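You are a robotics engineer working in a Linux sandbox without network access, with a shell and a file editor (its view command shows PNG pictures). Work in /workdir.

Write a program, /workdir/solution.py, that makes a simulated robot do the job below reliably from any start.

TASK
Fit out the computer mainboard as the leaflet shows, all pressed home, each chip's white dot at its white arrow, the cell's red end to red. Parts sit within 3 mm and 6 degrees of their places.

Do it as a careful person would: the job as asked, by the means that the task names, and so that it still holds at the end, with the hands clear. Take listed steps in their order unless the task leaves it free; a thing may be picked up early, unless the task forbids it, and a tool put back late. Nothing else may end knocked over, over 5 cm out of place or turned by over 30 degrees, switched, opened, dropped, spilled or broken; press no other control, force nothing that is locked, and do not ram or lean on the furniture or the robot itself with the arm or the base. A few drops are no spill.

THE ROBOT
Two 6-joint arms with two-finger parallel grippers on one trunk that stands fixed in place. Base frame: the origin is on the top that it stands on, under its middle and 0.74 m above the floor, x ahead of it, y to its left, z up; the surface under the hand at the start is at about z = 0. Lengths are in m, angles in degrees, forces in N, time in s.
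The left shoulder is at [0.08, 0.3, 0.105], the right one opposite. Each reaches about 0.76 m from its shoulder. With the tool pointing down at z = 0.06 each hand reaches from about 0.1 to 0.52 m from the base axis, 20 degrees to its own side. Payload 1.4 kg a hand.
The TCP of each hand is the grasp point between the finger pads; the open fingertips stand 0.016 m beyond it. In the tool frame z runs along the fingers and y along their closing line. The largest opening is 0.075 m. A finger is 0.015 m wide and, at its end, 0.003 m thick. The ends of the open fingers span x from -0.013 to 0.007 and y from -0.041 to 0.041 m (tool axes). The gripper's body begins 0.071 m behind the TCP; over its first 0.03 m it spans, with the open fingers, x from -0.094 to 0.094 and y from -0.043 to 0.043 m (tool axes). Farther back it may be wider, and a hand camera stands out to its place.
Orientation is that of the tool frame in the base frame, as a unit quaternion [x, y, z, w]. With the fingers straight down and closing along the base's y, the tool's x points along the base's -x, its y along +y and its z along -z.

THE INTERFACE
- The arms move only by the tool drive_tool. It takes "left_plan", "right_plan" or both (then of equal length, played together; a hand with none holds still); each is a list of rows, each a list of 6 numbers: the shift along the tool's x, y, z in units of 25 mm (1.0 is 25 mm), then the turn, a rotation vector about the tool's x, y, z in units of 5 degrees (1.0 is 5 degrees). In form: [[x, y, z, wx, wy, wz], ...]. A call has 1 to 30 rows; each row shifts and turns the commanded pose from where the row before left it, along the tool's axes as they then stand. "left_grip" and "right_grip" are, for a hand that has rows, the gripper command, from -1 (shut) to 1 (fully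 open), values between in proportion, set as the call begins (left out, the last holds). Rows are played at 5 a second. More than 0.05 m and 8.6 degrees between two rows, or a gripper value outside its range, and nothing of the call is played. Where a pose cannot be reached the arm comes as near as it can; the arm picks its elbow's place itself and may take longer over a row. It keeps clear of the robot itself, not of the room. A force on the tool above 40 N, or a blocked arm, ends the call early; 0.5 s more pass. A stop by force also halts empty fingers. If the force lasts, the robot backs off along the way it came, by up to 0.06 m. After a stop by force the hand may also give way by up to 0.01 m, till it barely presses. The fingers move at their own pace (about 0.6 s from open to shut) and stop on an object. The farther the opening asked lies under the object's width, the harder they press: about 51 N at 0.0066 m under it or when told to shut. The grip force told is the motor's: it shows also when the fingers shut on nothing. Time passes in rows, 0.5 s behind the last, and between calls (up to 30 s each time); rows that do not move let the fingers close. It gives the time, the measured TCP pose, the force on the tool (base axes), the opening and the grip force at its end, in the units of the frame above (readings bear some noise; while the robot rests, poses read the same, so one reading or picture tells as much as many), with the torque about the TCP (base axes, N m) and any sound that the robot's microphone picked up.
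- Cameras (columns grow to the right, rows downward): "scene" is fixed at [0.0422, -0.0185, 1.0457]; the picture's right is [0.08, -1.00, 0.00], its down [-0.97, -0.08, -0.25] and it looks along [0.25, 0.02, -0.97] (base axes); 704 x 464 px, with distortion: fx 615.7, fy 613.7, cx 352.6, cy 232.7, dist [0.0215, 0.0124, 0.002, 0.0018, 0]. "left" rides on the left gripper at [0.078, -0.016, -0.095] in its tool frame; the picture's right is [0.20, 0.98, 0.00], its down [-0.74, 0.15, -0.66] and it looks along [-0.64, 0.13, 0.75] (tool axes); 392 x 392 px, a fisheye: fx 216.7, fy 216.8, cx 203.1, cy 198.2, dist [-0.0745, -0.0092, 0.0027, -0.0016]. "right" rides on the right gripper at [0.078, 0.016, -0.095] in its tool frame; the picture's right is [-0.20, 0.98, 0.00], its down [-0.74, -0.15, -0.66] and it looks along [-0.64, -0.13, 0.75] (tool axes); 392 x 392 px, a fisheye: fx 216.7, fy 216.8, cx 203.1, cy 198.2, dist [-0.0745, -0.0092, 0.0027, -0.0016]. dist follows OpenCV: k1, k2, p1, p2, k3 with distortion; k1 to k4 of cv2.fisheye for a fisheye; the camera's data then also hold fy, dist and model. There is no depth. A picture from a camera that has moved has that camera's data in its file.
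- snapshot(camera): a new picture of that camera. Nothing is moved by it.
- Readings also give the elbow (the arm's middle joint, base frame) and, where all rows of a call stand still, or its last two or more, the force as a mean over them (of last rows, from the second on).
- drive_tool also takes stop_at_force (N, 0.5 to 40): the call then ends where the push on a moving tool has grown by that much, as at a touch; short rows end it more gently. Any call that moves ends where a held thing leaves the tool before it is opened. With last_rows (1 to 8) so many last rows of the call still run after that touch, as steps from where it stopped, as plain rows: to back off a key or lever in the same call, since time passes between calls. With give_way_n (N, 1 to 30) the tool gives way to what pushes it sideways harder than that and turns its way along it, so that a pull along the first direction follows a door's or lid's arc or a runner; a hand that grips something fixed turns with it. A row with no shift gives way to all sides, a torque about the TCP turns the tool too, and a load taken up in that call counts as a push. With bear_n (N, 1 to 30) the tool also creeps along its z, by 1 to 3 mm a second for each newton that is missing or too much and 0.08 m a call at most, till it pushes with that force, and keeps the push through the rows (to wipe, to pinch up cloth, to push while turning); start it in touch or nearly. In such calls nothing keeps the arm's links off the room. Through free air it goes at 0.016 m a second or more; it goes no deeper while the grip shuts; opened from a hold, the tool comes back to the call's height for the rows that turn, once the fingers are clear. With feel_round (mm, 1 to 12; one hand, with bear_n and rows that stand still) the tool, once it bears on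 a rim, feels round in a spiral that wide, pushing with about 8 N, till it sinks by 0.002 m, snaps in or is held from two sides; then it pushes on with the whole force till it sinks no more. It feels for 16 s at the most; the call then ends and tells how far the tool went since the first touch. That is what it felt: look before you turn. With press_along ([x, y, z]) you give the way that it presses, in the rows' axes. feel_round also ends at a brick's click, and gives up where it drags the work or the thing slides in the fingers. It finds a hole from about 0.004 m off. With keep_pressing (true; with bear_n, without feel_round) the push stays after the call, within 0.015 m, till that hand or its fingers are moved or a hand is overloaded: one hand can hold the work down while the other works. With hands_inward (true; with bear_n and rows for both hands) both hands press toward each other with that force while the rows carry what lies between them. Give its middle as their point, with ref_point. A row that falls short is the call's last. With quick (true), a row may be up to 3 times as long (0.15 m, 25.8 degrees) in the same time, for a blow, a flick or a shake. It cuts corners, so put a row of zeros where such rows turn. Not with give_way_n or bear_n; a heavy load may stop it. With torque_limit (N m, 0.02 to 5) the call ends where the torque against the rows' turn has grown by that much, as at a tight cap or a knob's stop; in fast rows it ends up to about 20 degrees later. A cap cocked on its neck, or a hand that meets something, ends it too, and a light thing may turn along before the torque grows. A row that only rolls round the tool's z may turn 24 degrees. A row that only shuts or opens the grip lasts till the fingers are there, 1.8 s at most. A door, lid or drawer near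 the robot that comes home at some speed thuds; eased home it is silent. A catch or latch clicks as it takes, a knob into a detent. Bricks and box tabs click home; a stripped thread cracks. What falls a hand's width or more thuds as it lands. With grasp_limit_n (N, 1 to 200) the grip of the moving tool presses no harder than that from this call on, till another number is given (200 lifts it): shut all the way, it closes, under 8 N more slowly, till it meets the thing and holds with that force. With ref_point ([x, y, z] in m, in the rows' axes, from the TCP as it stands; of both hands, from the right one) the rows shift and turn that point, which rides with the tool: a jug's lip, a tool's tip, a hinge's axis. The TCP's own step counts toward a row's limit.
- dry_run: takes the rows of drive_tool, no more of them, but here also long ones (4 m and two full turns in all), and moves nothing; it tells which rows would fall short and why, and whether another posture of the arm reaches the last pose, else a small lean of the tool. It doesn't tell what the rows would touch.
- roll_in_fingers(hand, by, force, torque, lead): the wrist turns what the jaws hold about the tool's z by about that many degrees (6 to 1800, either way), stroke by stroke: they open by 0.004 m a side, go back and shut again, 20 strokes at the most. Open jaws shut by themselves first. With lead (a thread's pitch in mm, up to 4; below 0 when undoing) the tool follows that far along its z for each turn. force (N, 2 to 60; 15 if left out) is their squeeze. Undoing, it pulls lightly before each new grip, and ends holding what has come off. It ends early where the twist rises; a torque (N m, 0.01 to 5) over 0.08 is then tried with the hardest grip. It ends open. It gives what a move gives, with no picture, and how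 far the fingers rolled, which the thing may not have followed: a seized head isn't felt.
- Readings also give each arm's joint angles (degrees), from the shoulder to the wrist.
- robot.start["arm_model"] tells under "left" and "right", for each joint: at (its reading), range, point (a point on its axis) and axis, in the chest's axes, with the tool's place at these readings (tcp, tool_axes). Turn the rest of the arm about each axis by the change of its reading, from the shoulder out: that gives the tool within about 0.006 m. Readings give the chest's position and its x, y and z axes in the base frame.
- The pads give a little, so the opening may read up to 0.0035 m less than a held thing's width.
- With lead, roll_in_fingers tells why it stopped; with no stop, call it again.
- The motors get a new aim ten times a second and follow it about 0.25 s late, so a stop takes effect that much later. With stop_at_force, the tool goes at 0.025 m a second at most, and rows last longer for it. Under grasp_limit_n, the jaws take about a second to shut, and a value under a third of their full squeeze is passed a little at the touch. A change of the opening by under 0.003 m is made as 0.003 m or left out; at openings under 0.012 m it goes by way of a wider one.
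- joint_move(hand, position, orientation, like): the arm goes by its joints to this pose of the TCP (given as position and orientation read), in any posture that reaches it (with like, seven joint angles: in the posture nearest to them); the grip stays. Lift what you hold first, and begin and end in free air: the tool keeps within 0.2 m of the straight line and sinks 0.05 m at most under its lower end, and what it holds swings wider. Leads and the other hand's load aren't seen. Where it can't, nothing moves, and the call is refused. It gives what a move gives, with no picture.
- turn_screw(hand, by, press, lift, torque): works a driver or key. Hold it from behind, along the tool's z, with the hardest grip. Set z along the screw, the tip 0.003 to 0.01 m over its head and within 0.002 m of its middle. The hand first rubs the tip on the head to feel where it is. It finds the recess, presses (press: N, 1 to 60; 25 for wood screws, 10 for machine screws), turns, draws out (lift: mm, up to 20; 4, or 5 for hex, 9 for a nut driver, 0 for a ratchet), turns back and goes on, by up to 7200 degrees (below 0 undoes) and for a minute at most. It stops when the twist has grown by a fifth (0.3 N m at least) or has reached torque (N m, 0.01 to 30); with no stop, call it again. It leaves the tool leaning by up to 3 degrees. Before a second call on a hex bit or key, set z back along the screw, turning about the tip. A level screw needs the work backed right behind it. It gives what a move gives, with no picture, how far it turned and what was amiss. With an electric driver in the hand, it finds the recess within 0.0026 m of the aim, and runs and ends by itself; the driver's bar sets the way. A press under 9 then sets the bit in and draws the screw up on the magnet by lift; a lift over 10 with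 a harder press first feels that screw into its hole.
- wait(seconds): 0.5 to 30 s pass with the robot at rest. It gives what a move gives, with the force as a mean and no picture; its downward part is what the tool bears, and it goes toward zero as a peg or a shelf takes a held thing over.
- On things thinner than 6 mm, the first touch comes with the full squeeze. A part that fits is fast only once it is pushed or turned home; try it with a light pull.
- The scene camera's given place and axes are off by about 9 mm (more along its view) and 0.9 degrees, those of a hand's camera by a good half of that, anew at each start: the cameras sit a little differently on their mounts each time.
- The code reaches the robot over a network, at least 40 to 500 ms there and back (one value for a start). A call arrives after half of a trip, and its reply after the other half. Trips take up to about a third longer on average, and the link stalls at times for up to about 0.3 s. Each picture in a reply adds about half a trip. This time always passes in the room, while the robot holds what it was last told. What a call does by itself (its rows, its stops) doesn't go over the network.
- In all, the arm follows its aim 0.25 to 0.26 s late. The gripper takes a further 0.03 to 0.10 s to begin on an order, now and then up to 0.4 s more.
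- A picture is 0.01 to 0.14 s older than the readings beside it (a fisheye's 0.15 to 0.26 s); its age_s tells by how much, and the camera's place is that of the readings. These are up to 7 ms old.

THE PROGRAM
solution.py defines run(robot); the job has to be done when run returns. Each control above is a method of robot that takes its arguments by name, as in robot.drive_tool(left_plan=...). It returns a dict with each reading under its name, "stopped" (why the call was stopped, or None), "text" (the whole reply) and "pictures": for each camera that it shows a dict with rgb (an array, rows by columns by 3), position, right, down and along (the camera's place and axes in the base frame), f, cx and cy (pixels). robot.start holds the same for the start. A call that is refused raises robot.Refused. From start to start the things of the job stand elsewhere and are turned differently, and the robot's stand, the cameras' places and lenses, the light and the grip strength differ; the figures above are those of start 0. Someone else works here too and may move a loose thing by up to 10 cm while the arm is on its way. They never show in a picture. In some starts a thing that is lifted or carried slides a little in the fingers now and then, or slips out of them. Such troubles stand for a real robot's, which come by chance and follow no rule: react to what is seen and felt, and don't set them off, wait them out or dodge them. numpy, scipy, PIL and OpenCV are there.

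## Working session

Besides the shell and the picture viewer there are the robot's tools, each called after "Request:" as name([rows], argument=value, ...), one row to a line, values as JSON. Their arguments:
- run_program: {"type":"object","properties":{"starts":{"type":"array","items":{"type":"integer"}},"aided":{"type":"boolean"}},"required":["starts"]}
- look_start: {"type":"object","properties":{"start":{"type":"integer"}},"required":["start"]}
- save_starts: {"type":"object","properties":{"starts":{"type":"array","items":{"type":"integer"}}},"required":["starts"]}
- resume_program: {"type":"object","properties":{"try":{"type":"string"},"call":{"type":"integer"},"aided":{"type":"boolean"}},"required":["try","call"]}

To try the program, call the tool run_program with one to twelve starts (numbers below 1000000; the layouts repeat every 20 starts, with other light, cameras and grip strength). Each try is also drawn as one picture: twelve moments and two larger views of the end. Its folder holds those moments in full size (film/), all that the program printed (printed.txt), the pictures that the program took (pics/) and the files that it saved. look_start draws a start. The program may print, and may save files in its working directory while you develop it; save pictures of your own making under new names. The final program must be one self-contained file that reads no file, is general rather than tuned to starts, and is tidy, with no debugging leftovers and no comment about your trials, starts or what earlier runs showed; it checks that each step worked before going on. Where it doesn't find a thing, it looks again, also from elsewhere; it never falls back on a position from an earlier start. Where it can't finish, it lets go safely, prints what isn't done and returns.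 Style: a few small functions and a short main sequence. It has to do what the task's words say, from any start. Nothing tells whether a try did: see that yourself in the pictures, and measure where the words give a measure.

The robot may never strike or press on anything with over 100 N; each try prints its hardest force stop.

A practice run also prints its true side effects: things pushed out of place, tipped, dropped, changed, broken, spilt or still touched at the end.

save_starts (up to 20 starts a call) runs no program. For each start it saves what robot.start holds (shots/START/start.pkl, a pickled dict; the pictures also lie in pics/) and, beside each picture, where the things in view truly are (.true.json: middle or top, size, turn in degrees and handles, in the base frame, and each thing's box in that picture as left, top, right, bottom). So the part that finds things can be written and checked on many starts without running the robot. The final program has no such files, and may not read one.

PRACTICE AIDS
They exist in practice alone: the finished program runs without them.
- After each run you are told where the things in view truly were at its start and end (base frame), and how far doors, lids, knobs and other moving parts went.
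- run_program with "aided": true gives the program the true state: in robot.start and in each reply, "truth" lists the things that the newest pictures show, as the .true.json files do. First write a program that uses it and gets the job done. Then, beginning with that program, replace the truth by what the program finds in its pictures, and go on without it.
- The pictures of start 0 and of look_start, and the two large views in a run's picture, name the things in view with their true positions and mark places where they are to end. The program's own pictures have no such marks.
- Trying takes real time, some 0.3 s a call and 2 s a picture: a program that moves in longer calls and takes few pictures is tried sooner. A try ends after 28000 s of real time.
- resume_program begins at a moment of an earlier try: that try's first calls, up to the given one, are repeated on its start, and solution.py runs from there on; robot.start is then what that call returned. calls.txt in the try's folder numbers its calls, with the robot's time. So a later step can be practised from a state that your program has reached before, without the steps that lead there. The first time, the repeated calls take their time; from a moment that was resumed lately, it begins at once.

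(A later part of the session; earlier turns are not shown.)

```bash
cd /workdir && (timeout 560 python dev/fake.py 3 > tmp/o1.txt 2>&1 & timeout 560 python dev/fake.py 2 slip > tmp/o2.txt 2>&1; wait); tail -n 20 tmp/o1.txt tmp/o2.txt | cut -c1-200
```

```text
==> tmp/o1.txt <==
FAKE collision 940 left [ 57.52  32.05 -13.37] -9.07765511079992
FAKE collision 940 left [ 57.98  31.94 -16.98] -9.347394955436542
FAKE collision 940 left [ 58.42  31.84 -20.59] -9.598400224915506
FAKE collision 940 left [ 58.83  31.76 -24.2 ] -10.302680676467794
FAKE collision 940 left [ 58.83  31.76 -24.2 ] -10.302680676467794
FAKE collision 940 left [ 58.83  31.76 -24.2 ] -10.302680676467794
FAKE collision 941 left [ 58.83  31.76 -24.2 ] -10.302680676467794
FAKE collision 941 left [ 58.83  31.76 -24.2 ] -10.302680676467794
FAKE collision 942 left [58.81 31.78  0.8 ] -8.51875078967394
FAKE collision 942 left [58.81 31.78  0.8 ] -8.51875078967394
FAKE collision 942 left [58.81 31.78  0.8 ] -8.51875078967394
heat sink top press 943
FAKE collision 943 left [58.79 31.79 15.8 ] -7.867833817241312
FAKE collision 943 left [58.79 31.79 15.8 ] -7.867833817241312
FAKE collision 943 left [58.79 31.79 15.8 ] -7.867833817241312
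heat sink: out of the left arm's reach [944]
FAKE collision 944 left [63.23 29.05 44.96] -3.0090993337554046
Not fitted: heat sink
calls 945 looks 219 time 1246 cpu 539 presses 0
FAKE not home: ['heat sink']

==> tmp/o2.txt <==
```

```bash
cd /workdir && grep -v "FAKE coll" tmp/o1.txt | head -20 | cut -c1-150; grep -n "heat sink" tmp/fake3/trace.txt | head -12 | cut -c1-200; n=$(grep -n "===== heat sink" tmp/fake3/trace.txt | head -1 | cut -d: -f1); sed -n "$n,+45p" tmp/fake3/trace.txt | cut -c1-170; tail -5 tmp/fake2/trace.txt | cut -c1-170; grep TROUBLE tmp/fake2/trace.txt | head -20
```

```text
left port chip: it lies otherwise than it seemed [210]
heat sink top press 495
heat sink: out of the right arm's reach [496]
heat sink top press 527
heat sink: out of the left arm's reach [528]
heat sink top press 558
heat sink: out of the left arm's reach [559]
heat sink top press 589
heat sink top press 599
heat sink: out of the left arm's reach [600]
heat sink top press 628
heat sink: out of the left arm's reach [629]
heat sink top press 659
heat sink top press 669
heat sink: out of the left arm's reach [670]
heat sink top press 698
heat sink: out of the left arm's reach [699]
heat sink top press 729
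heat sink: out of the left arm's reach [730]
heat sink top press 760
36:[36 42s]   lying heat sink (-100.1 -351.8 21.4 yaw -17 tilt 6) q 0.61 cpu 1.1
423:[458 524s] ===== heat sink
427:[464 536s]   lying heat sink (-98.8 -352.3 21.9 yaw -14 tilt 10) q 0.74 cpu 0.6
429:[472 536s] PLAN heat sink right from (-100.2 -351.6 30.2 yaw -15 tilt 5) to (48.0 30.0 51.0 yaw 180 tilt 0) w 19 slant 12/16 yaw 90 tip -9.9 cpu 0.5
451:[496 579s] ===== heat sink
452:[496 579s]   lying heat sink (38.4 0.7 45.7 yaw -122 tilt 29) q 0.00 cpu 0.1
455:[499 585s]   lying heat sink (28.5 8.1 39.6 yaw 5 tilt 6) q 0.62 cpu 0.3
459:[505 598s]   lying heat sink (29.7 8.5 37.2 yaw 2 tilt 0) q 0.77 cpu 0.5
461:[505 598s] PLAN heat sink left from (29.6 9.7 46.0 yaw 0 tilt 0) to (48.0 30.0 51.0 yaw -0 tilt 0) w 19 slant 0/0 yaw -90 tip -8.4 cpu 0.2
483:[528 628s] ===== heat sink
484:[528 628s]   lying heat sink (27.7 19.1 54.3 yaw -122 tilt 29) q 0.00 cpu 0.1
487:[530 632s]   lying heat sink (21.1 28.1 38.0 yaw -1 tilt 14) q 0.71 cpu 0.3
[458 524s] ===== heat sink
[460 530s]   look 107 r [ -95. -363.   89.] corr [ 0.1  0.1  0.1 -0.   0.1 -0. ] fit 1.00  cpu 1.1
[462 533s]   look 108 r [ -88. -353.   89.] corr [-0.   0.  -0.1  0.  -0.   0. ] fit 0.97  cpu 0.8
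[464 536s]   look 109 r [ -93. -342.   89.] corr [-0.  -0.1  0.  -0.  -0.   0. ] fit 1.00  cpu 1.1
[464 536s]   lying heat sink (-98.8 -352.3 21.9 yaw -14 tilt 10) q 0.74 cpu 0.6
[464 536s]  inspect True 0.99/1227 (-99.6 -351.1 21.2 yaw -15 tilt 5)
[472 536s] PLAN heat sink right from (-100.2 -351.6 30.2 yaw -15 tilt 5) to (48.0 30.0 51.0 yaw 180 tilt 0) w 19 slant 12/16 yaw 90 tip -9.9 cpu 0.5
[474 542s]   look 110 r [-101. -348.   71.] corr [ 0.  -0.2 -0.   0.  -0.   0. ] fit 1.00  cpu 0.8
[474 542s]   recheck [0.12 0.24 0.55 0.84 1.65 0.01] ['1.00/401', '0.99/405'] q [0.62]
[476 543s]   look 111 r [-100. -348.   53.] corr [ 0.   0.1  0.   0.  -0.  -0. ] fit 1.00  cpu 1.2
[476 543s]   recheck [-0.02 -0.04 -0.08  0.07  0.61 -0.01] ['1.00/392', '0.14/47'] q [0.66]
[477 545s]   settle n=1 [-0. -0.  0. -0.  0. -0.]
[478 546s]   settle n=1 [-0. -0.  0.  0.  0. -0.]
[480 548s]  picked o 18.1
[484 561s]   look 112 r [48. 26. 71.] corr [-0.1  0.  -0.   0.  -0.  -0. ] fit 0.99  cpu 1.3
[484 561s]   in hand [-0.03 -0.02  0.2  -0.06 -0.38  0.01] ['1.00/333', '1.00/331'] o 18.1
[485 562s]   settle n=1 [-0. -0. -0.  0. -0. -0.]
[486 562s]   look 113 r [48. 26. 66.] corr [ 0.  0. -0.  0.  0.  0.] fit 0.99  cpu 1.2
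[486 562s]   in hand [-0.08 -0.01  0.09 -0.05 -0.25 -0.05] ['1.00/334', '1.00/334'] o 18.1
[487 563s]   settle n=1 [-0. -0.  0. -0. -0.  0.]
[488 564s]    press [ 0.  0.  1.  0.  0. -0.] F [-0.3  1.   0.2] o 18.1
[489 567s]    press [ 0.  0.  1.  0.  0. -0.] F [-0.3  1.   0.2] o 18.1
[490 569s]    press [-21.63 -23.08 -63.48  -8.4    7.92  -0.04] F [-0.3  1.   0.2] o 18.1
[491 572s]    press [-17.46 -19.07 -69.21  -7.66   7.15   0.17] F [-0.3  1.   0.2] o 18.1
[492 574s]    press [-17.46 -19.07 -69.21  -7.66   7.15   0.17] F [-0.3  1.   0.2] o 18.1
[493 575s]    press [-17.46 -19.07 -69.21  -7.66   7.15   0.17] F [-0.3  1.   0.2] o 18.1
[495 578s] TROUBLE top press
[496 579s] TROUBLE out of the right arm's reach
[496 579s] ===== heat sink
[496 579s]   lying heat sink (38.4 0.7 45.7 yaw -122 tilt 29) q 0.00 cpu 0.1
[496 579s]  inspect False 0.00/0 
[499 585s]   look 114 l [ 22.  17. 119.] corr [-0.2 -0.1  0.  -0.  -0.1 -0. ] fit 0.96  cpu 1.7
[499 585s]   lying heat sink (28.5 8.1 39.6 yaw 5 tilt 6) q 0.62 cpu 0.3
[501 590s]   look 115 l [ 18.   1. 108.] corr [-0.1 -0.3 -0.1  0.1 -0.1  0. ] fit 0.99  cpu 1.8
[503 595s]   look 116 l [ 26.   9. 109.] corr [-0.1  0.2 -0.  -0.  -0.1  0. ] fit 0.97  cpu 6.0
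[505 598s]   look 117 l [ 37.  17. 108.] corr [ 0.2  0.  -0.  -0.1  0.   0. ] fit 0.97  cpu 4.4
[505 598s]   lying heat sink (29.7 8.5 37.2 yaw 2 tilt 0) q 0.77 cpu 0.5
[505 598s]  inspect True 0.98/1064 (29.7 9.7 37.0 yaw 0 tilt 0)
[505 598s] PLAN heat sink left from (29.6 9.7 46.0 yaw 0 tilt 0) to (48.0 30.0 51.0 yaw -0 tilt 0) w 19 slant 0/0 yaw -90 tip -8.4 cpu 0.2
[507 604s]   look 118 l [30. 10. 89.] corr [-0.1 -0.  -0.   0.   0.1 -0.1] fit 0.98  cpu 1.7
[507 604s]   recheck [ 0.04  0.07 -0.32 -0.26 -0.05  0.02] ['0.94/377', '0.94/377'] q [0.8]
[509 605s]   look 119 l [30. 10. 70.] corr [ 0.   0.1 -0.  -0.  -0.   0. ] fit 0.99  cpu 2.5
[509 605s]   recheck [ 0.01  0.03 -0.01  0.02 -0.2   0.01] ['0.97/390', '0.42/128'] q [0.74]
[510 606s]   settle n=1 [0.03 0.03 0.   0.   0.   0.01]
[511 607s]   settle n=1 [-0.  0. -0. -0. -0. -0.]
[513 609s]  picked o 18.1
[632 774s]    press [-25.74   2.79 -91.04  -1.33  11.05  -0.52] F [-0.5  0.2  0.1] o 18.1
[633 775s]    press [-25.74   2.79 -91.04  -1.33  11.05  -0.52] F [-0.5  0.2  0.1] o 18.1
[635 777s] TROUBLE top press
[636 778s] TROUBLE out of the right arm's reach
[636 778s] ===== sound chip
[181 224s] TROUBLE it slipped out of the fingers
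[200 243s] TROUBLE no way to take hold of it
[449 525s] TROUBLE top press
[450 526s] TROUBLE out of the right arm's reach
[480 567s] TROUBLE top press
[481 568s] TROUBLE out of the right arm's reach
[511 609s] TROUBLE top press
[512 610s] TROUBLE out of the right arm's reach
[542 651s] TROUBLE top press
[543 652s] TROUBLE out of the right arm's reach
[573 692s] TROUBLE top press
[574 694s] TROUBLE out of the right arm's reach
[604 735s] TROUBLE top press
[605 736s] TROUBLE out of the right arm's reach
[635 777s] TROUBLE top press
[636 778s] TROUBLE out of the right arm's reach
```

Request:
run_program(starts=[0,1,2,3,5,7,12,13], aided=true)

```text
start 0: the program ran to its end; ended at 1415 s after 1101 calls; force stops 0; side effects: none; picture: runs/012_start0/film.png
truly, at the start (base frame, m): processor chip middle [0.393, 0.258, 0.024], turned -90.0 degrees; video chip middle [0.323, 0.346, 0.024], turned -90.0 degrees; clock crystal middle [0.253, 0.346, 0.024], turned -90.0 degrees; red-spot program chip middle [0.323, 0.258, 0.024], turned -90.0 degrees; blue-spot program chip middle [0.393, 0.346, 0.024], turned -90.0 degrees; sound chip middle [0.463, 0.258, 0.024], turned -90.0 degrees; port chip middle [0.463, 0.346, 0.024], turned -90.0 degrees; port chip middle [0.253, 0.258, 0.024], turned 90.0 degrees; clock cell middle [0.477, -0.209, 0.027], turned -90.0 degrees; ceramic fuse middle [0.482, -0.294, 0.026], turned -90.0 degrees; modulator can middle [0.394, -0.345, 0.021], turned -175.0 degrees; memory module middle [0.243, -0.229, 0.024], turned -90.0 degrees; memory module middle [0.282, -0.229, 0.024], turned -90.0 degrees; memory module middle [0.321, -0.229, 0.024], turned -90.0 degrees; memory module middle [0.36, -0.229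, 0.024], turned -90.0 degrees; heat sink middle [0.195, -0.231, 0.016], turned -139.0 degrees
truly, at the end (base frame, m): processor chip middle [0.411, 0.134, 0.033], turned -89.0 degrees; video chip middle [0.302, 0.238, 0.018], turned -47.0 degrees; clock crystal middle [0.411, -0.004, 0.033], turned -90.0 degrees; red-spot program chip middle [0.363, 0.142, 0.033], turned -89.0 degrees; blue-spot program chip middle [0.363, 0.082, 0.033], turned -90.0 degrees; sound chip middle [0.363, 0.022, 0.033], turned -90.0 degrees; port chip middle [0.315, 0.134, 0.033], turned -89.0 degrees; port chip middle [0.315, 0.056, 0.033], turned -89.0 degrees; clock cell middle [0.415, -0.042, 0.038], turned -90.0 degrees; ceramic fuse middle [0.313, 0.003, 0.038], turned -90.0 degrees; modulator can middle [0.421, -0.093, 0.041], turned -90.0 degrees; memory module middle [0.243, -0.229, 0.024], turned -90.0 degrees; memory module middle [0.282, -0.229, 0.024], turned -90.0 degrees; memory module middle [0.321, -0.229, 0.024], turned -90.0 degrees; memory module middle [0.36, -0.228, 0.024], turned -90.0 degrees; heat sink middle [0.195, -0.231, 0.016], turned -139.0 degrees
video chip: it slipped out of the fingers [86]
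video chip: no way to take hold of it [252]
system chip top press 325
system chip top press 338
system chip: it does not snap in [349]
memory module 1: it no longer lies where it was seen [548]
memory module 1: it is nowhere to be seen [599]
memory module 2: it no longer lies where it was seen [611]
memory module 2: it is nowhere to be seen [668]
memory module 3: it no longer lies where it was seen [675]
memory module 3: it is nowhere to be seen [726]
memory module 4: it no longer lies where it was seen [730]
memory module 4: it is nowhere to be seen [781]
cell top press 834
modulator: it slipped out of the fingers [867]
        ~~~^^^^^^^^^^^^
  File "solution.py", line 1068, in plan
    way = min(direct, key=lambda way: way[0])[1:] if direct else next(staging_plans(arms, part), None)
                                                                 ~~~~^^^^^^^^^^^^^^^^^^^^^^^^^^^^^^^^^
  File "solution.py", line 1060, in staging_plans
    grip = deepest_grip(arm, part, row, (part.T, T))
  File "solution.py", line 1000, in deepest_grip
    return grip if grip and all(folds_clear(arm, T @ grip.T) for T in places) else None
                            ~~~^^^^^^^^^^^^^^^^^^^^^^^^^^^^^^^^^^^^^^^^^^^^^^
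  File "solution.py", line 1000, in <genexpr>
    return grip if grip and all(folds_clear(arm, T @ grip.T) for T in places) else None
                                ~~~~~~~~~~~^^^^^^^^^^^^^^^^^
  File "solution.py", line 989, in folds_clear
    return all(joints is None or arm.folds_clear(joints) for joints in postures)
  File "solution.py", line 989, in <genexpr>
    return all(joints is None or arm.folds_clear(joints) for joints in postures)
                                 ~~~~~~~~~~~~~~~^^^^^^^^
  File "solution.py", line 745, in folds_clear
    return '24 (' not in self.robot.dry_run(**{self.side + '_plan': rows_through(path)})['text']
                         ~~~~~~~~~~~~~~~~~~^^^^^^^^^^^^^^^^^^^^^^^^^^^^^^^^^^^^^^^^^^^^^
  File "solution.py", line 1407, in call
    if len(LOG) > CAP: raise RuntimeError('call cap')
                       ^^^^^^^^^^^^^^^^^^^^^^^^^^^^^^
RuntimeError: call cap

calls 1101 looks 215 time 1358 cpu 194 presses 0

start 1: the program ran to its end; ended at 1764 s after 1101 calls; force stops 1, the hardest at 40 N; side effects: none; picture: runs/012_start1/film.png
truly, at the start (base frame, m): processor chip middle [0.343, 0.308, 0.024], turned -90.0 degrees; video chip middle [0.273, 0.396, 0.024], turned -90.0 degrees; clock crystal middle [0.203, 0.396, 0.024], turned -90.0 degrees; red-spot program chip middle [0.273, 0.308, 0.024], turned -90.0 degrees; blue-spot program chip middle [0.343, 0.396, 0.024], turned -90.0 degrees; sound chip middle [0.413, 0.308, 0.024], turned -90.0 degrees; port chip middle [0.413, 0.396, 0.024], turned -90.0 degrees; port chip middle [0.203, 0.308, 0.024], turned 90.0 degrees; clock cell middle [0.427, -0.159, 0.027], turned -90.0 degrees; ceramic fuse middle [0.432, -0.244, 0.026], turned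 -90.0 degrees; modulator can middle [0.343, -0.265, 0.027], turned -15.0 degrees; memory module middle [0.193, -0.179, 0.024], turned -90.0 degrees; memory module middle [0.232, -0.179, 0.024], turned -90.0 degrees; memory module middle [0.271, -0.179, 0.024], turned -90.0 degrees; memory module middle [0.31, -0.179, 0.024], turned -90.0 degrees; heat sink middle [0.479, -0.191, 0.016], turned 160.0 degrees
truly, at the end (base frame, m): processor chip middle [0.361, 0.184, 0.033], turned -90.0 degrees; video chip middle [0.361, 0.106, 0.033], turned -90.0 degrees; clock crystal middle [0.361, 0.046, 0.033], turned -90.0 degrees; red-spot program chip middle [0.313, 0.192, 0.033], turned -90.0 degrees; blue-spot program chip middle [0.313, 0.132, 0.033], turned -90.0 degrees; sound chip middle [0.385, 0.308, 0.018], turned -90.0 degrees; port chip middle [0.265, 0.184, 0.033], turned -90.0 degrees; port chip middle [0.265, 0.106, 0.033], turned -90.0 degrees; clock cell middle [0.365, 0.008, 0.038], turned -90.0 degrees; ceramic fuse middle [0.263, 0.053, 0.038], turned -90.0 degrees; modulator can middle [0.371, -0.043, 0.041], turned -90.0 degrees; memory module middle [0.193, -0.179, 0.024], turned -90.0 degrees; memory module middle [0.312, -0.019, 0.039], turned -90.0 degrees; memory module middle [0.246, -0.019, 0.039], turned -90.0 degrees; memory module middle [0.268, -0.019, 0.039], turned -90.0 degrees; heat sink middle [0.334, 0.16, 0.038], turned -90.0 degrees
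video chip top press 105
video chip top press 117
video chip: it does not snap in [130]
letters chip: the left arm was stopped (stopped in row 1 (left hand): the force on the tool passed its limit at 40 N (the readings are from after the stop); the commanded pose is now the measured one) [239]
sound chip: the fingers missed it [273]
sound chip: no way to take hold of it [410]
memory module 2: it no longer lies where it was seen [536]
memory module 2: it is nowhere to be seen [590]
heat sink top press 811
heat sink: the right arm was stopped (stopped in row 15 (right hand): the arm was blocked (hand on something outside); the commanded pose is now the measured one) [829]
heat sink: it no longer lies where it was seen [839]
heat sink: it is nowhere to be seen [949]
sound chip: no way to take hold of it [1046]
memory module 2: the right arm was stopped (out of reach) [1047]
y", line 1494, in inner
    try: action(*b)
         ~~~~~~^^^^
  File "solution.py", line 1353, in advance
    hunt(scene, part)
    ~~~~^^^^^^^^^^^^^
  File "solution.py", line 1198, in hunt
    views = views_of(scene.arms, [(*place, MAT_TOP, 105, 0)])
  File "solution.py", line 1104, in views_of
    return [arm.look() for arm in arms_there if arm]
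                                  ^^^^^^^^^^
  File "solution.py", line 1103, in <genexpr>
    arms_there = (go_to_see(arms, np.array(sight[:3], float), *sight[3:]) for sight in sights)
                  ~~~~~~~~~^^^^^^^^^^^^^^^^^^^^^^^^^^^^^^^^^^^^^^^^^^^^^^
  File "solution.py", line 1096, in go_to_see
    bring(arm, joints, 75)
    ~~~~~^^^^^^^^^^^^^^^^^
  File "solution.py", line 1086, in bring
    arm.travel(joints, opening)
    ~~~~~~~~~~^^^^^^^^^^^^^^^^^
  File "solution.py", line 838, in travel
    self.drive(*best, goal, opening=opening, pace=42)
    ~~~~~~~~~~^^^^^^^^^^^^^^^^^^^^^^^^^^^^^^^^^^^^^^^
  File "solution.py", line 1419, in <lambda>
    new = lambda *a, **k: f(old, *a, **k)
                          ~^^^^^^^^^^^^^^
  File "solution.py", line 1440, in _
    try: return old(arm, *a, **k)
                ~~~^^^^^^^^^^^^^^
  File "solution.py", line 778, in drive
    reply = self.robot.drive_tool(**{self.side + '_plan': rows[i:i + 30]}, **grip)
  File "solution.py", line 1407, in call
    if len(LOG) > CAP: raise RuntimeError('call cap')
                       ^^^^^^^^^^^^^^^^^^^^^^^^^^^^^^
RuntimeError: call cap

calls 1101 looks 208 time 1764 cpu 454 presses 0

start 2: the program ran to its end; ended at 1890 s after 1101 calls; force stops 0; side effects: none; picture: runs/012_start2/film.png
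truly, at the start (base frame, m): processor chip middle [0.393, 0.158, 0.024], turned -90.0 degrees; video chip middle [0.323, 0.246, 0.024], turned -90.0 degrees; clock crystal middle [0.253, 0.246, 0.024], turned -90.0 degrees; red-spot program chip middle [0.323, 0.158, 0.024], turned -90.0 degrees; blue-spot program chip middle [0.393, 0.246, 0.024], turned -90.0 degrees; sound chip middle [0.463, 0.158, 0.024], turned -90.0 degrees; port chip middle [0.463, 0.246, 0.024], turned -90.0 degrees; port chip middle [0.253, 0.158, 0.024], turned 90.0 degrees; clock cell middle [0.477, -0.309, 0.027], turned -90.0 degrees; ceramic fuse middle [0.482, -0.394, 0.026], turned -90.0 degrees; modulator can middle [0.291, -0.436, 0.023], turned -39.0 degrees; memory module middle [0.243, -0.329, 0.024], turned -90.0 degrees; memory module middle [0.282, -0.329, 0.024], turned -90.0 degrees; memory module middle [0.321, -0.329, 0.024], turned -90.0 degrees; memory module middle [0.36, -0.329, 0.024], turned -90.0 degrees; heat sink middle [0.395, -0.457, 0.016], turned -93.0 degrees
truly, at the end (base frame, m): processor chip middle [0.411, 0.034, 0.033], turned -90.0 degrees; video chip middle [0.411, -0.044, 0.033], turned -90.0 degrees; clock crystal middle [0.304, 0.11, 0.018], turned 153.0 degrees; red-spot program chip middle [0.363, 0.042, 0.033], turned -90.0 degrees; blue-spot program chip middle [0.363, -0.018, 0.033], turned -90.0 degrees; sound chip middle [0.363, -0.078, 0.033], turned -90.0 degrees; port chip middle [0.315, 0.034, 0.033], turned -90.0 degrees; port chip middle [0.316, -0.045, 0.037], turned -90.0 degrees; clock cell middle [0.415, -0.142, 0.038], turned -90.0 degrees; ceramic fuse middle [0.313, -0.097, 0.038], turned -90.0 degrees; modulator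 can middle [0.421, -0.193, 0.041], turned -90.0 degrees; memory module middle [0.243, -0.329, 0.024], turned -90.0 degrees; memory module middle [0.282, -0.329, 0.024], turned -90.0 degrees; memory module middle [0.318, -0.169, 0.039], turned -90.0 degrees; memory module middle [0.34, -0.169, 0.039], turned -90.0 degrees; heat sink middle [0.411, -0.044, 0.043], turned 90.0 degrees
clock crystal: it lies otherwise than it seemed [143]
clock crystal: it is nowhere to be seen [246]
right port chip top press 385
right port chip top press 396
right port chip: it does not snap in [408]
right port chip: it is nowhere to be seen [492]
left port chip: it lies otherwise than it seemed [496]
memory module 1: it no longer lies where it was seen [552]
memory module 1: it is nowhere to be seen [610]
memory module 4: it no longer lies where it was seen [673]
memory module 4: it is nowhere to be seen [725]
cell top press 794
clock crystal: the fingers missed it [955]
clock crystal: no way to take hold of it [970]
right port chip: it is nowhere to be seen [1066]
y", line 1494, in inner
    try: action(*b)
         ~~~~~~^^^^
  File "solution.py", line 1353, in advance
    hunt(scene, part)
    ~~~~^^^^^^^^^^^^^
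  File "solution.py", line 1198, in hunt
    views = views_of(scene.arms, [(*place, MAT_TOP, 105, 0)])
  File "solution.py", line 1104, in views_of
    return [arm.look() for arm in arms_there if arm]
                                  ^^^^^^^^^^
  File "solution.py", line 1103, in <genexpr>
    arms_there = (go_to_see(arms, np.array(sight[:3], float), *sight[3:]) for sight in sights)
                  ~~~~~~~~~^^^^^^^^^^^^^^^^^^^^^^^^^^^^^^^^^^^^^^^^^^^^^^
  File "solution.py", line 1096, in go_to_see
    bring(arm, joints, 75)
    ~~~~~^^^^^^^^^^^^^^^^^
  File "solution.py", line 1086, in bring
    arm.travel(joints, opening)
    ~~~~~~~~~~^^^^^^^^^^^^^^^^^
  File "solution.py", line 838, in travel
    self.drive(*best, goal, opening=opening, pace=42)
    ~~~~~~~~~~^^^^^^^^^^^^^^^^^^^^^^^^^^^^^^^^^^^^^^^
  File "solution.py", line 1419, in <lambda>
    new = lambda *a, **k: f(old, *a, **k)
                          ~^^^^^^^^^^^^^^
  File "solution.py", line 1440, in _
    try: return old(arm, *a, **k)
                ~~~^^^^^^^^^^^^^^
  File "solution.py", line 778, in drive
    reply = self.robot.drive_tool(**{self.side + '_plan': rows[i:i + 30]}, **grip)
  File "solution.py", line 1407, in call
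    if len(LOG) > CAP: raise RuntimeError('call cap')
                       ^^^^^^^^^^^^^^^^^^^^^^^^^^^^^^
RuntimeError: call cap

calls 1101 looks 338 time 1890 cpu 144 presses 0

start 3: the program ran to its end; ended at 1957 s after 979 calls; force stops 0; side effects: none; picture: runs/012_start3/film.png
truly, at the start (base frame, m): processor chip middle [0.393, 0.258, 0.024], turned -90.0 degrees; video chip middle [0.323, 0.346, 0.024], turned -90.0 degrees; clock crystal middle [0.253, 0.346, 0.024], turned -90.0 degrees; red-spot program chip middle [0.323, 0.258, 0.024], turned -90.0 degrees; blue-spot program chip middle [0.393, 0.346, 0.024], turned -90.0 degrees; sound chip middle [0.463, 0.258, 0.024], turned -90.0 degrees; port chip middle [0.463, 0.346, 0.024], turned -90.0 degrees; port chip middle [0.253, 0.258, 0.024], turned 90.0 degrees; clock cell middle [0.477, -0.209, 0.027], turned -90.0 degrees; ceramic fuse middle [0.482, -0.294, 0.026], turned -90.0 degrees; modulator can middle [0.451, -0.401, 0.012], turned -131.0 degrees; memory module middle [0.243, -0.229, 0.024], turned -90.0 degrees; memory module middle [0.282, -0.229, 0.024], turned -90.0 degrees; memory module middle [0.321, -0.229, 0.024], turned -90.0 degrees; memory module middle [0.36, -0.229, 0.024], turned -90.0 degrees; heat sink middle [0.263, -0.325, 0.021], turned -105.0 degrees
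truly, at the end (base frame, m): processor chip middle [0.411, 0.134, 0.033], turned -89.0 degrees; clock crystal middle [0.411, -0.004, 0.033], turned -90.0 degrees; red-spot program chip middle [0.363, 0.142, 0.033], turned -89.0 degrees; blue-spot program chip middle [0.363, 0.082, 0.033], turned -90.0 degrees; sound chip middle [0.363, 0.022, 0.033], turned -90.0 degrees; port chip middle [0.315, 0.134, 0.033], turned -90.0 degrees; port chip middle [0.315, 0.056, 0.033], turned -90.0 degrees; clock cell middle [0.415, -0.042, 0.039], turned -90.0 degrees; ceramic fuse middle [0.313, 0.003, 0.038], turned -90.0 degrees; modulator can middle [0.421, -0.093, 0.041], turned -90.0 degrees; memory module middle [0.243, -0.229, 0.024], turned -90.0 degrees; memory module middle [0.282, -0.229, 0.024], turned -90.0 degrees; memory module middle [0.321, -0.229, 0.024], turned -90.0 degrees; memory module middle [0.296, -0.069, 0.039], turned -90.0 degrees; heat sink middle [0.411, 0.056, 0.043], turned 90.0 degrees; monitor plug middle [0.351, 0.503, 0.006], turned -90.0 degrees
left port chip: it lies otherwise than it seemed [266]
memory module 1: it no longer lies where it was seen [319]
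memory module 1: it is nowhere to be seen [364]
memory module 2: it no longer lies where it was seen [376]
memory module 2: it is nowhere to be seen [445]
memory module 3: it no longer lies where it was seen [450]
memory module 3: it is nowhere to be seen [519]
memory module 1: it is nowhere to be seen [844]
memory module 2: it is nowhere to be seen [908]
memory module 3: it is nowhere to be seen [978]
Not fitted: memory module 1, memory module 2, memory module 3
calls 979 looks 291 time 1957 cpu 135 presses 0

start 5: the program ran to its end; ended at 1706 s after 1101 calls; force stops 0; side effects: none; picture: runs/012_start5/film.png
truly, at the start (base frame, m): processor chip middle [0.393, 0.158, 0.024], turned -90.0 degrees; video chip middle [0.323, 0.246, 0.024], turned -90.0 degrees; clock crystal middle [0.253, 0.246, 0.024], turned -90.0 degrees; red-spot program chip middle [0.323, 0.158, 0.024], turned -90.0 degrees; blue-spot program chip middle [0.393, 0.246, 0.024], turned -90.0 degrees; sound chip middle [0.463, 0.158, 0.024], turned -90.0 degrees; port chip middle [0.463, 0.246, 0.024], turned -90.0 degrees; port chip middle [0.253, 0.158, 0.024], turned 90.0 degrees; clock cell middle [0.477, -0.309, 0.027], turned -90.0 degrees; ceramic fuse middle [0.482, -0.394, 0.026], turned -90.0 degrees; modulator can middle [0.358, -0.438, 0.023], turned 118.0 degrees; memory module middle [0.243, -0.329, 0.024], turned -90.0 degrees; memory module middle [0.282, -0.329, 0.024], turned -90.0 degrees; memory module middle [0.321, -0.329, 0.024], turned -90.0 degrees; memory module middle [0.36, -0.329, 0.024], turned -90.0 degrees; heat sink middle [0.187, -0.409, 0.01], turned -74.0 degrees
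truly, at the end (base frame, m): processor chip middle [0.411, 0.034, 0.033], turned -90.0 degrees; video chip middle [0.411, -0.044, 0.033], turned -90.0 degrees; clock crystal middle [0.485, 0.04, 0.018], turned -3.0 degrees; red-spot program chip middle [0.363, 0.042, 0.033], turned -91.0 degrees; blue-spot program chip middle [0.363, -0.018, 0.033], turned -91.0 degrees; sound chip middle [0.363, -0.078, 0.033], turned -91.0 degrees; port chip middle [0.315, 0.034, 0.033], turned -90.0 degrees; port chip middle [0.315, -0.044, 0.033], turned -90.0 degrees; clock cell middle [0.415, -0.142, 0.038], turned -90.0 degrees; ceramic fuse middle [0.313, -0.097, 0.038], turned -90.0 degrees; modulator can middle [0.421, -0.193, 0.041], turned -90.0 degrees; memory module middle [0.243, -0.329, 0.024], turned -90.0 degrees; memory module middle [0.282, -0.329, 0.024], turned -90.0 degrees; memory module middle [0.321, -0.329, 0.024], turned -90.0 degrees; memory module middle [0.36, -0.329, 0.024], turned -90.0 degrees; heat sink middle [0.187, -0.409, 0.01], turned -74.0 degrees
it [295]
memory module 1: it no longer lies where it was seen [435]
memory module 1: it is nowhere to be seen [493]
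memory module 2: it no longer lies where it was seen [505]
memory module 2: it is nowhere to be seen [563]
memory module 3: it no longer lies where it was seen [574]
memory module 3: it is nowhere to be seen [638]
memory module 4: it no longer lies where it was seen [651]
memory module 4: it is nowhere to be seen [721]
cell top press 774
heat sink: it lies otherwise than it seemed [848]
heat sink: the right arm was stopped (out of reach) [905]
heat sink: the right arm was stopped (out of reach) [916]
heat sink: the right arm was stopped (out of reach) [927]
heat sink: the right arm was stopped (out of reach) [950]
heat sink: the right arm was stopped (out of reach) [972]
heat sink: the right arm was stopped (out of reach) [979]
clock crystal: no way to take hold of it [979]
memory module 1: it is nowhere to be seen [1057]
y", line 1494, in inner
    try: action(*b)
         ~~~~~~^^^^
  File "solution.py", line 1353, in advance
    hunt(scene, part)
    ~~~~^^^^^^^^^^^^^
  File "solution.py", line 1198, in hunt
    views = views_of(scene.arms, [(*place, MAT_TOP, 105, 0)])
  File "solution.py", line 1104, in views_of
    return [arm.look() for arm in arms_there if arm]
                                  ^^^^^^^^^^
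  File "solution.py", line 1103, in <genexpr>
    arms_there = (go_to_see(arms, np.array(sight[:3], float), *sight[3:]) for sight in sights)
                  ~~~~~~~~~^^^^^^^^^^^^^^^^^^^^^^^^^^^^^^^^^^^^^^^^^^^^^^
  File "solution.py", line 1096, in go_to_see
    bring(arm, joints, 75)
    ~~~~~^^^^^^^^^^^^^^^^^
  File "solution.py", line 1086, in bring
    arm.travel(joints, opening)
    ~~~~~~~~~~^^^^^^^^^^^^^^^^^
  File "solution.py", line 838, in travel
    self.drive(*best, goal, opening=opening, pace=42)
    ~~~~~~~~~~^^^^^^^^^^^^^^^^^^^^^^^^^^^^^^^^^^^^^^^
  File "solution.py", line 1419, in <lambda>
    new = lambda *a, **k: f(old, *a, **k)
                          ~^^^^^^^^^^^^^^
  File "solution.py", line 1440, in _
    try: return old(arm, *a, **k)
                ~~~^^^^^^^^^^^^^^
  File "solution.py", line 778, in drive
    reply = self.robot.drive_tool(**{self.side + '_plan': rows[i:i + 30]}, **grip)
  File "solution.py", line 1407, in call
    if len(LOG) > CAP: raise RuntimeError('call cap')
                       ^^^^^^^^^^^^^^^^^^^^^^^^^^^^^^
RuntimeError: call cap

calls 1101 looks 312 time 1706 cpu 242 presses 0

start 7: the program ran to its end; ended at 1404 s after 1101 calls; force stops 2, the hardest at 40 N; side effects: main port1 is still touched; picture: runs/012_start7/film.png
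truly, at the start (base frame, m): processor chip middle [0.393, 0.258, 0.024], turned -90.0 degrees; video chip middle [0.323, 0.346, 0.024], turned -90.0 degrees; clock crystal middle [0.253, 0.346, 0.024], turned -90.0 degrees; red-spot program chip middle [0.323, 0.258, 0.024], turned -90.0 degrees; blue-spot program chip middle [0.393, 0.346, 0.024], turned -90.0 degrees; sound chip middle [0.463, 0.258, 0.024], turned -90.0 degrees; port chip middle [0.463, 0.346, 0.024], turned -90.0 degrees; port chip middle [0.253, 0.258, 0.024], turned 90.0 degrees; clock cell middle [0.477, -0.209, 0.027], turned -90.0 degrees; ceramic fuse middle [0.482, -0.294, 0.026], turned -90.0 degrees; modulator can middle [0.263, -0.321, 0.023], turned 101.0 degrees; memory module middle [0.243, -0.229, 0.024], turned -90.0 degrees; memory module middle [0.282, -0.229, 0.024], turned -90.0 degrees; memory module middle [0.321, -0.229, 0.024], turned -90.0 degrees; memory module middle [0.36, -0.229, 0.024], turned -90.0 degrees; heat sink middle [0.525, -0.296, 0.01], turned 84.0 degrees
truly, at the end (base frame, m): processor chip middle [0.412, 0.134, 0.033], turned -90.0 degrees; video chip middle [0.412, 0.056, 0.033], turned -90.0 degrees; clock crystal middle [0.412, -0.004, 0.033], turned -89.0 degrees; red-spot program chip middle [0.371, 0.141, 0.034], turned -90.0 degrees; blue-spot program chip middle [0.252, 0.109, 0.018], turned 119.0 degrees; sound chip middle [0.364, 0.022, 0.033], turned -90.0 degrees; port chip middle [0.316, 0.056, 0.033], turned -90.0 degrees; port chip middle [0.315, 0.134, 0.042], turned -90.0 degrees; clock cell middle [0.478, -0.209, 0.027], turned -90.0 degrees; ceramic fuse middle [0.482, -0.294, 0.026], turned -90.0 degrees; modulator can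 middle [0.263, -0.321, 0.023], turned 101.0 degrees; memory module middle [0.243, -0.229, 0.024], turned -90.0 degrees; memory module middle [0.282, -0.229, 0.024], turned -90.0 degrees; memory module middle [0.321, -0.229, 0.024], turned -90.0 degrees; memory module middle [0.36, -0.229, 0.024], turned -90.0 degrees; heat sink middle [0.525, -0.296, 0.01], turned 84.0 degrees
processor top press 73
video chip top press 139
clock crystal top press 191
system chip: it does not go into its socket [329]
system chip top press 376
system chip: the left arm was stopped (stopped in row 5 (left hand): the force on the tool passed its limit at 40 N (the readings are from after the stop); the commanded pose is now the measured one) [394]
system chip: it is nowhere to be seen [504]
letters chip top press 556
letters chip top press 573
letters chip: it does not snap in [591]
letters chip: the fingers missed it [620]
letters chip: it no longer lies where it was seen [639]
letters chip: no way to take hold of it [875]
sound chip top press 926
right port chip: the left arm was stopped (stopped in row 3 (left hand): the force on the tool passed its limit at 40 N (the readings are from after the stop); the commanded pose is now the measured one) [946]
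right port chip top press 997
n.py", line 1496, in _
    return old(subject, inner, *a)
  File "solution.py", line 1370, in attempt
    action(*arguments)
    ~~~~~~^^^^^^^^^^^^
  File "solution.py", line 1494, in inner
    try: action(*b)
         ~~~~~~^^^^
  File "solution.py", line 1358, in advance
    insert(arm, part, target)
    ~~~~~~^^^^^^^^^^^^^^^^^^^
  File "solution.py", line 1310, in insert
    arm.settle(over(part.rise + 1.8, *nudge), (0.45, 0.6, 1.2, 1, 1, 0.6), 15)
    ~~~~~~~~~~^^^^^^^^^^^^^^^^^^^^^^^^^^^^^^^^^^^^^^^^^^^^^^^^^^^^^^^^^^^^^^^^
  File "solution.py", line 1419, in <lambda>
    new = lambda *a, **k: f(old, *a, **k)
                          ~^^^^^^^^^^^^^^
  File "solution.py", line 1434, in _
    n = len(LOG); r = old(arm, T, within, tries); say('  settle n=%d' % (len(LOG) - n), world_miss(T, arm.T)); return r
                      ~~~^^^^^^^^^^^^^^^^^^^^^^^
  File "solution.py", line 813, in settle
    self.drive(goal + lead)
    ~~~~~~~~~~^^^^^^^^^^^^^
  File "solution.py", line 1419, in <lambda>
    new = lambda *a, **k: f(old, *a, **k)
                          ~^^^^^^^^^^^^^^
  File "solution.py", line 1440, in _
    try: return old(arm, *a, **k)
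                ~~~^^^^^^^^^^^^^^
  File "solution.py", line 778, in drive
    reply = self.robot.drive_tool(**{self.side + '_plan': rows[i:i + 30]}, **grip)
  File "solution.py", line 1407, in call
    if len(LOG) > CAP: raise RuntimeError('call cap')
                       ^^^^^^^^^^^^^^^^^^^^^^^^^^^^^^
RuntimeError: call cap

calls 1101 looks 162 time 1404 cpu 130 presses 0

start 12: the program ran to its end; ended at 1896 s after 1073 calls; force stops 0; side effects: none; picture: runs/012_start12/film.png
truly, at the start (base frame, m): processor chip middle [0.393, 0.308, 0.024], turned -90.0 degrees; video chip middle [0.323, 0.396, 0.024], turned -90.0 degrees; clock crystal middle [0.253, 0.396, 0.024], turned -90.0 degrees; red-spot program chip middle [0.323, 0.308, 0.024], turned -90.0 degrees; blue-spot program chip middle [0.393, 0.396, 0.024], turned -90.0 degrees; sound chip middle [0.463, 0.308, 0.024], turned -90.0 degrees; port chip middle [0.463, 0.396, 0.024], turned -90.0 degrees; port chip middle [0.253, 0.308, 0.024], turned 90.0 degrees; clock cell middle [0.477, -0.159, 0.027], turned -90.0 degrees; ceramic fuse middle [0.482, -0.244, 0.026], turned -90.0 degrees; modulator can middle [0.188, -0.053, 0.009], turned -166.0 degrees; memory module middle [0.243, -0.179, 0.024], turned -90.0 degrees; memory module middle [0.282, -0.179, 0.024], turned -90.0 degrees; memory module middle [0.321, -0.179, 0.024], turned -90.0 degrees; memory module middle [0.36, -0.179, 0.024], turned -90.0 degrees; heat sink middle [0.358, -0.303, 0.017], turned 47.0 degrees
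truly, at the end (base frame, m): processor chip middle [0.411, 0.184, 0.033], turned -90.0 degrees; clock crystal middle [0.411, 0.046, 0.033], turned -91.0 degrees; red-spot program chip middle [0.363, 0.192, 0.033], turned -90.0 degrees; blue-spot program chip middle [0.363, 0.132, 0.033], turned -90.0 degrees; sound chip middle [0.363, 0.072, 0.033], turned -90.0 degrees; port chip middle [0.315, 0.184, 0.033], turned -90.0 degrees; port chip middle [0.315, 0.106, 0.033], turned -90.0 degrees; clock cell middle [0.415, 0.008, 0.038], turned -90.0 degrees; ceramic fuse middle [0.313, 0.053, 0.038], turned -90.0 degrees; modulator can middle [0.421, -0.043, 0.041], turned -90.0 degrees; memory module middle [0.243, -0.179, 0.024], turned -90.0 degrees; memory module middle [0.362, -0.019, 0.039], turned -90.0 degrees; memory module middle [0.318, -0.019, 0.039], turned -90.0 degrees; memory module middle [0.296, -0.019, 0.039], turned -90.0 degrees; heat sink middle [0.411, 0.106, 0.043], turned 89.0 degrees; computer mainboard middle [0.363, 0.076, 0.027], turned -90.0 degrees
memory module 2: it no longer lies where it was seen [381]
memory module 2: it is nowhere to be seen [445]
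cell: out of the right arm's reach [546]
cell top press 590
cell top press 609
cell: it does not snap in [629]
modulator: it lies otherwise than it seemed [682]
modulator: it lies otherwise than it seemed [696]
modulator: it lies otherwise than it seemed [710]
modulator: it lies otherwise than it seemed [725]
modulator: out of the right arm's reach [766]
modulator top press 815
modulator top press 830
modulator: it does not snap in [850]
heat sink: it no longer lies where it was seen [922]
memory module 2: it is nowhere to be seen [1025]
modulator top press 1063
Not fitted: memory module 2
calls 1073 looks 238 time 1895 cpu 120 presses 0

start 13: the program ran to its end; ended at 828 s after 574 calls; force stops 0; side effects: none; picture: runs/012_start13/film.png
truly, at the start (base frame, m): processor chip middle [0.343, 0.158, 0.024], turned -90.0 degrees; video chip middle [0.273, 0.246, 0.024], turned -90.0 degrees; clock crystal middle [0.203, 0.246, 0.024], turned -90.0 degrees; red-spot program chip middle [0.273, 0.158, 0.024], turned -90.0 degrees; blue-spot program chip middle [0.343, 0.246, 0.024], turned -90.0 degrees; sound chip middle [0.413, 0.158, 0.024], turned -90.0 degrees; port chip middle [0.413, 0.246, 0.024], turned -90.0 degrees; port chip middle [0.203, 0.158, 0.024], turned 90.0 degrees; clock cell middle [0.427, -0.309, 0.027], turned -90.0 degrees; ceramic fuse middle [0.432, -0.394, 0.026], turned -90.0 degrees; modulator can middle [0.299, -0.455, 0.017], turned -51.0 degrees; memory module middle [0.193, -0.329, 0.024], turned -90.0 degrees; memory module middle [0.232, -0.329, 0.024], turned -90.0 degrees; memory module middle [0.271, -0.329, 0.024], turned -90.0 degrees; memory module middle [0.31, -0.329, 0.024], turned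 -90.0 degrees; heat sink middle [0.355, -0.356, 0.023], turned 151.0 degrees
truly, at the end (base frame, m): processor chip middle [0.361, 0.034, 0.033], turned -90.0 degrees; video chip middle [0.361, -0.044, 0.033], turned -90.0 degrees; clock crystal middle [0.361, -0.104, 0.033], turned -91.0 degrees; red-spot program chip middle [0.313, 0.042, 0.033], turned -90.0 degrees; blue-spot program chip middle [0.313, -0.018, 0.033], turned -90.0 degrees; sound chip middle [0.313, -0.078, 0.033], turned -90.0 degrees; port chip middle [0.265, 0.034, 0.033], turned -90.0 degrees; port chip middle [0.265, -0.044, 0.033], turned -90.0 degrees; clock cell middle [0.365, -0.142, 0.038], turned -90.0 degrees; ceramic fuse middle [0.263, -0.097, 0.038], turned -91.0 degrees; modulator can middle [0.371, -0.193, 0.041], turned -90.0 degrees; memory module middle [0.246, -0.169, 0.039], turned -90.0 degrees; memory module middle [0.29, -0.169, 0.039], turned -90.0 degrees; memory module middle [0.312, -0.169, 0.039], turned -90.0 degrees; memory module middle [0.268, -0.169, 0.039], turned -90.0 degrees; heat sink middle [0.361, -0.044, 0.043], turned -90.0 degrees
All parts are fitted.
calls 574 looks 105 time 828 cpu 44 presses 0
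```

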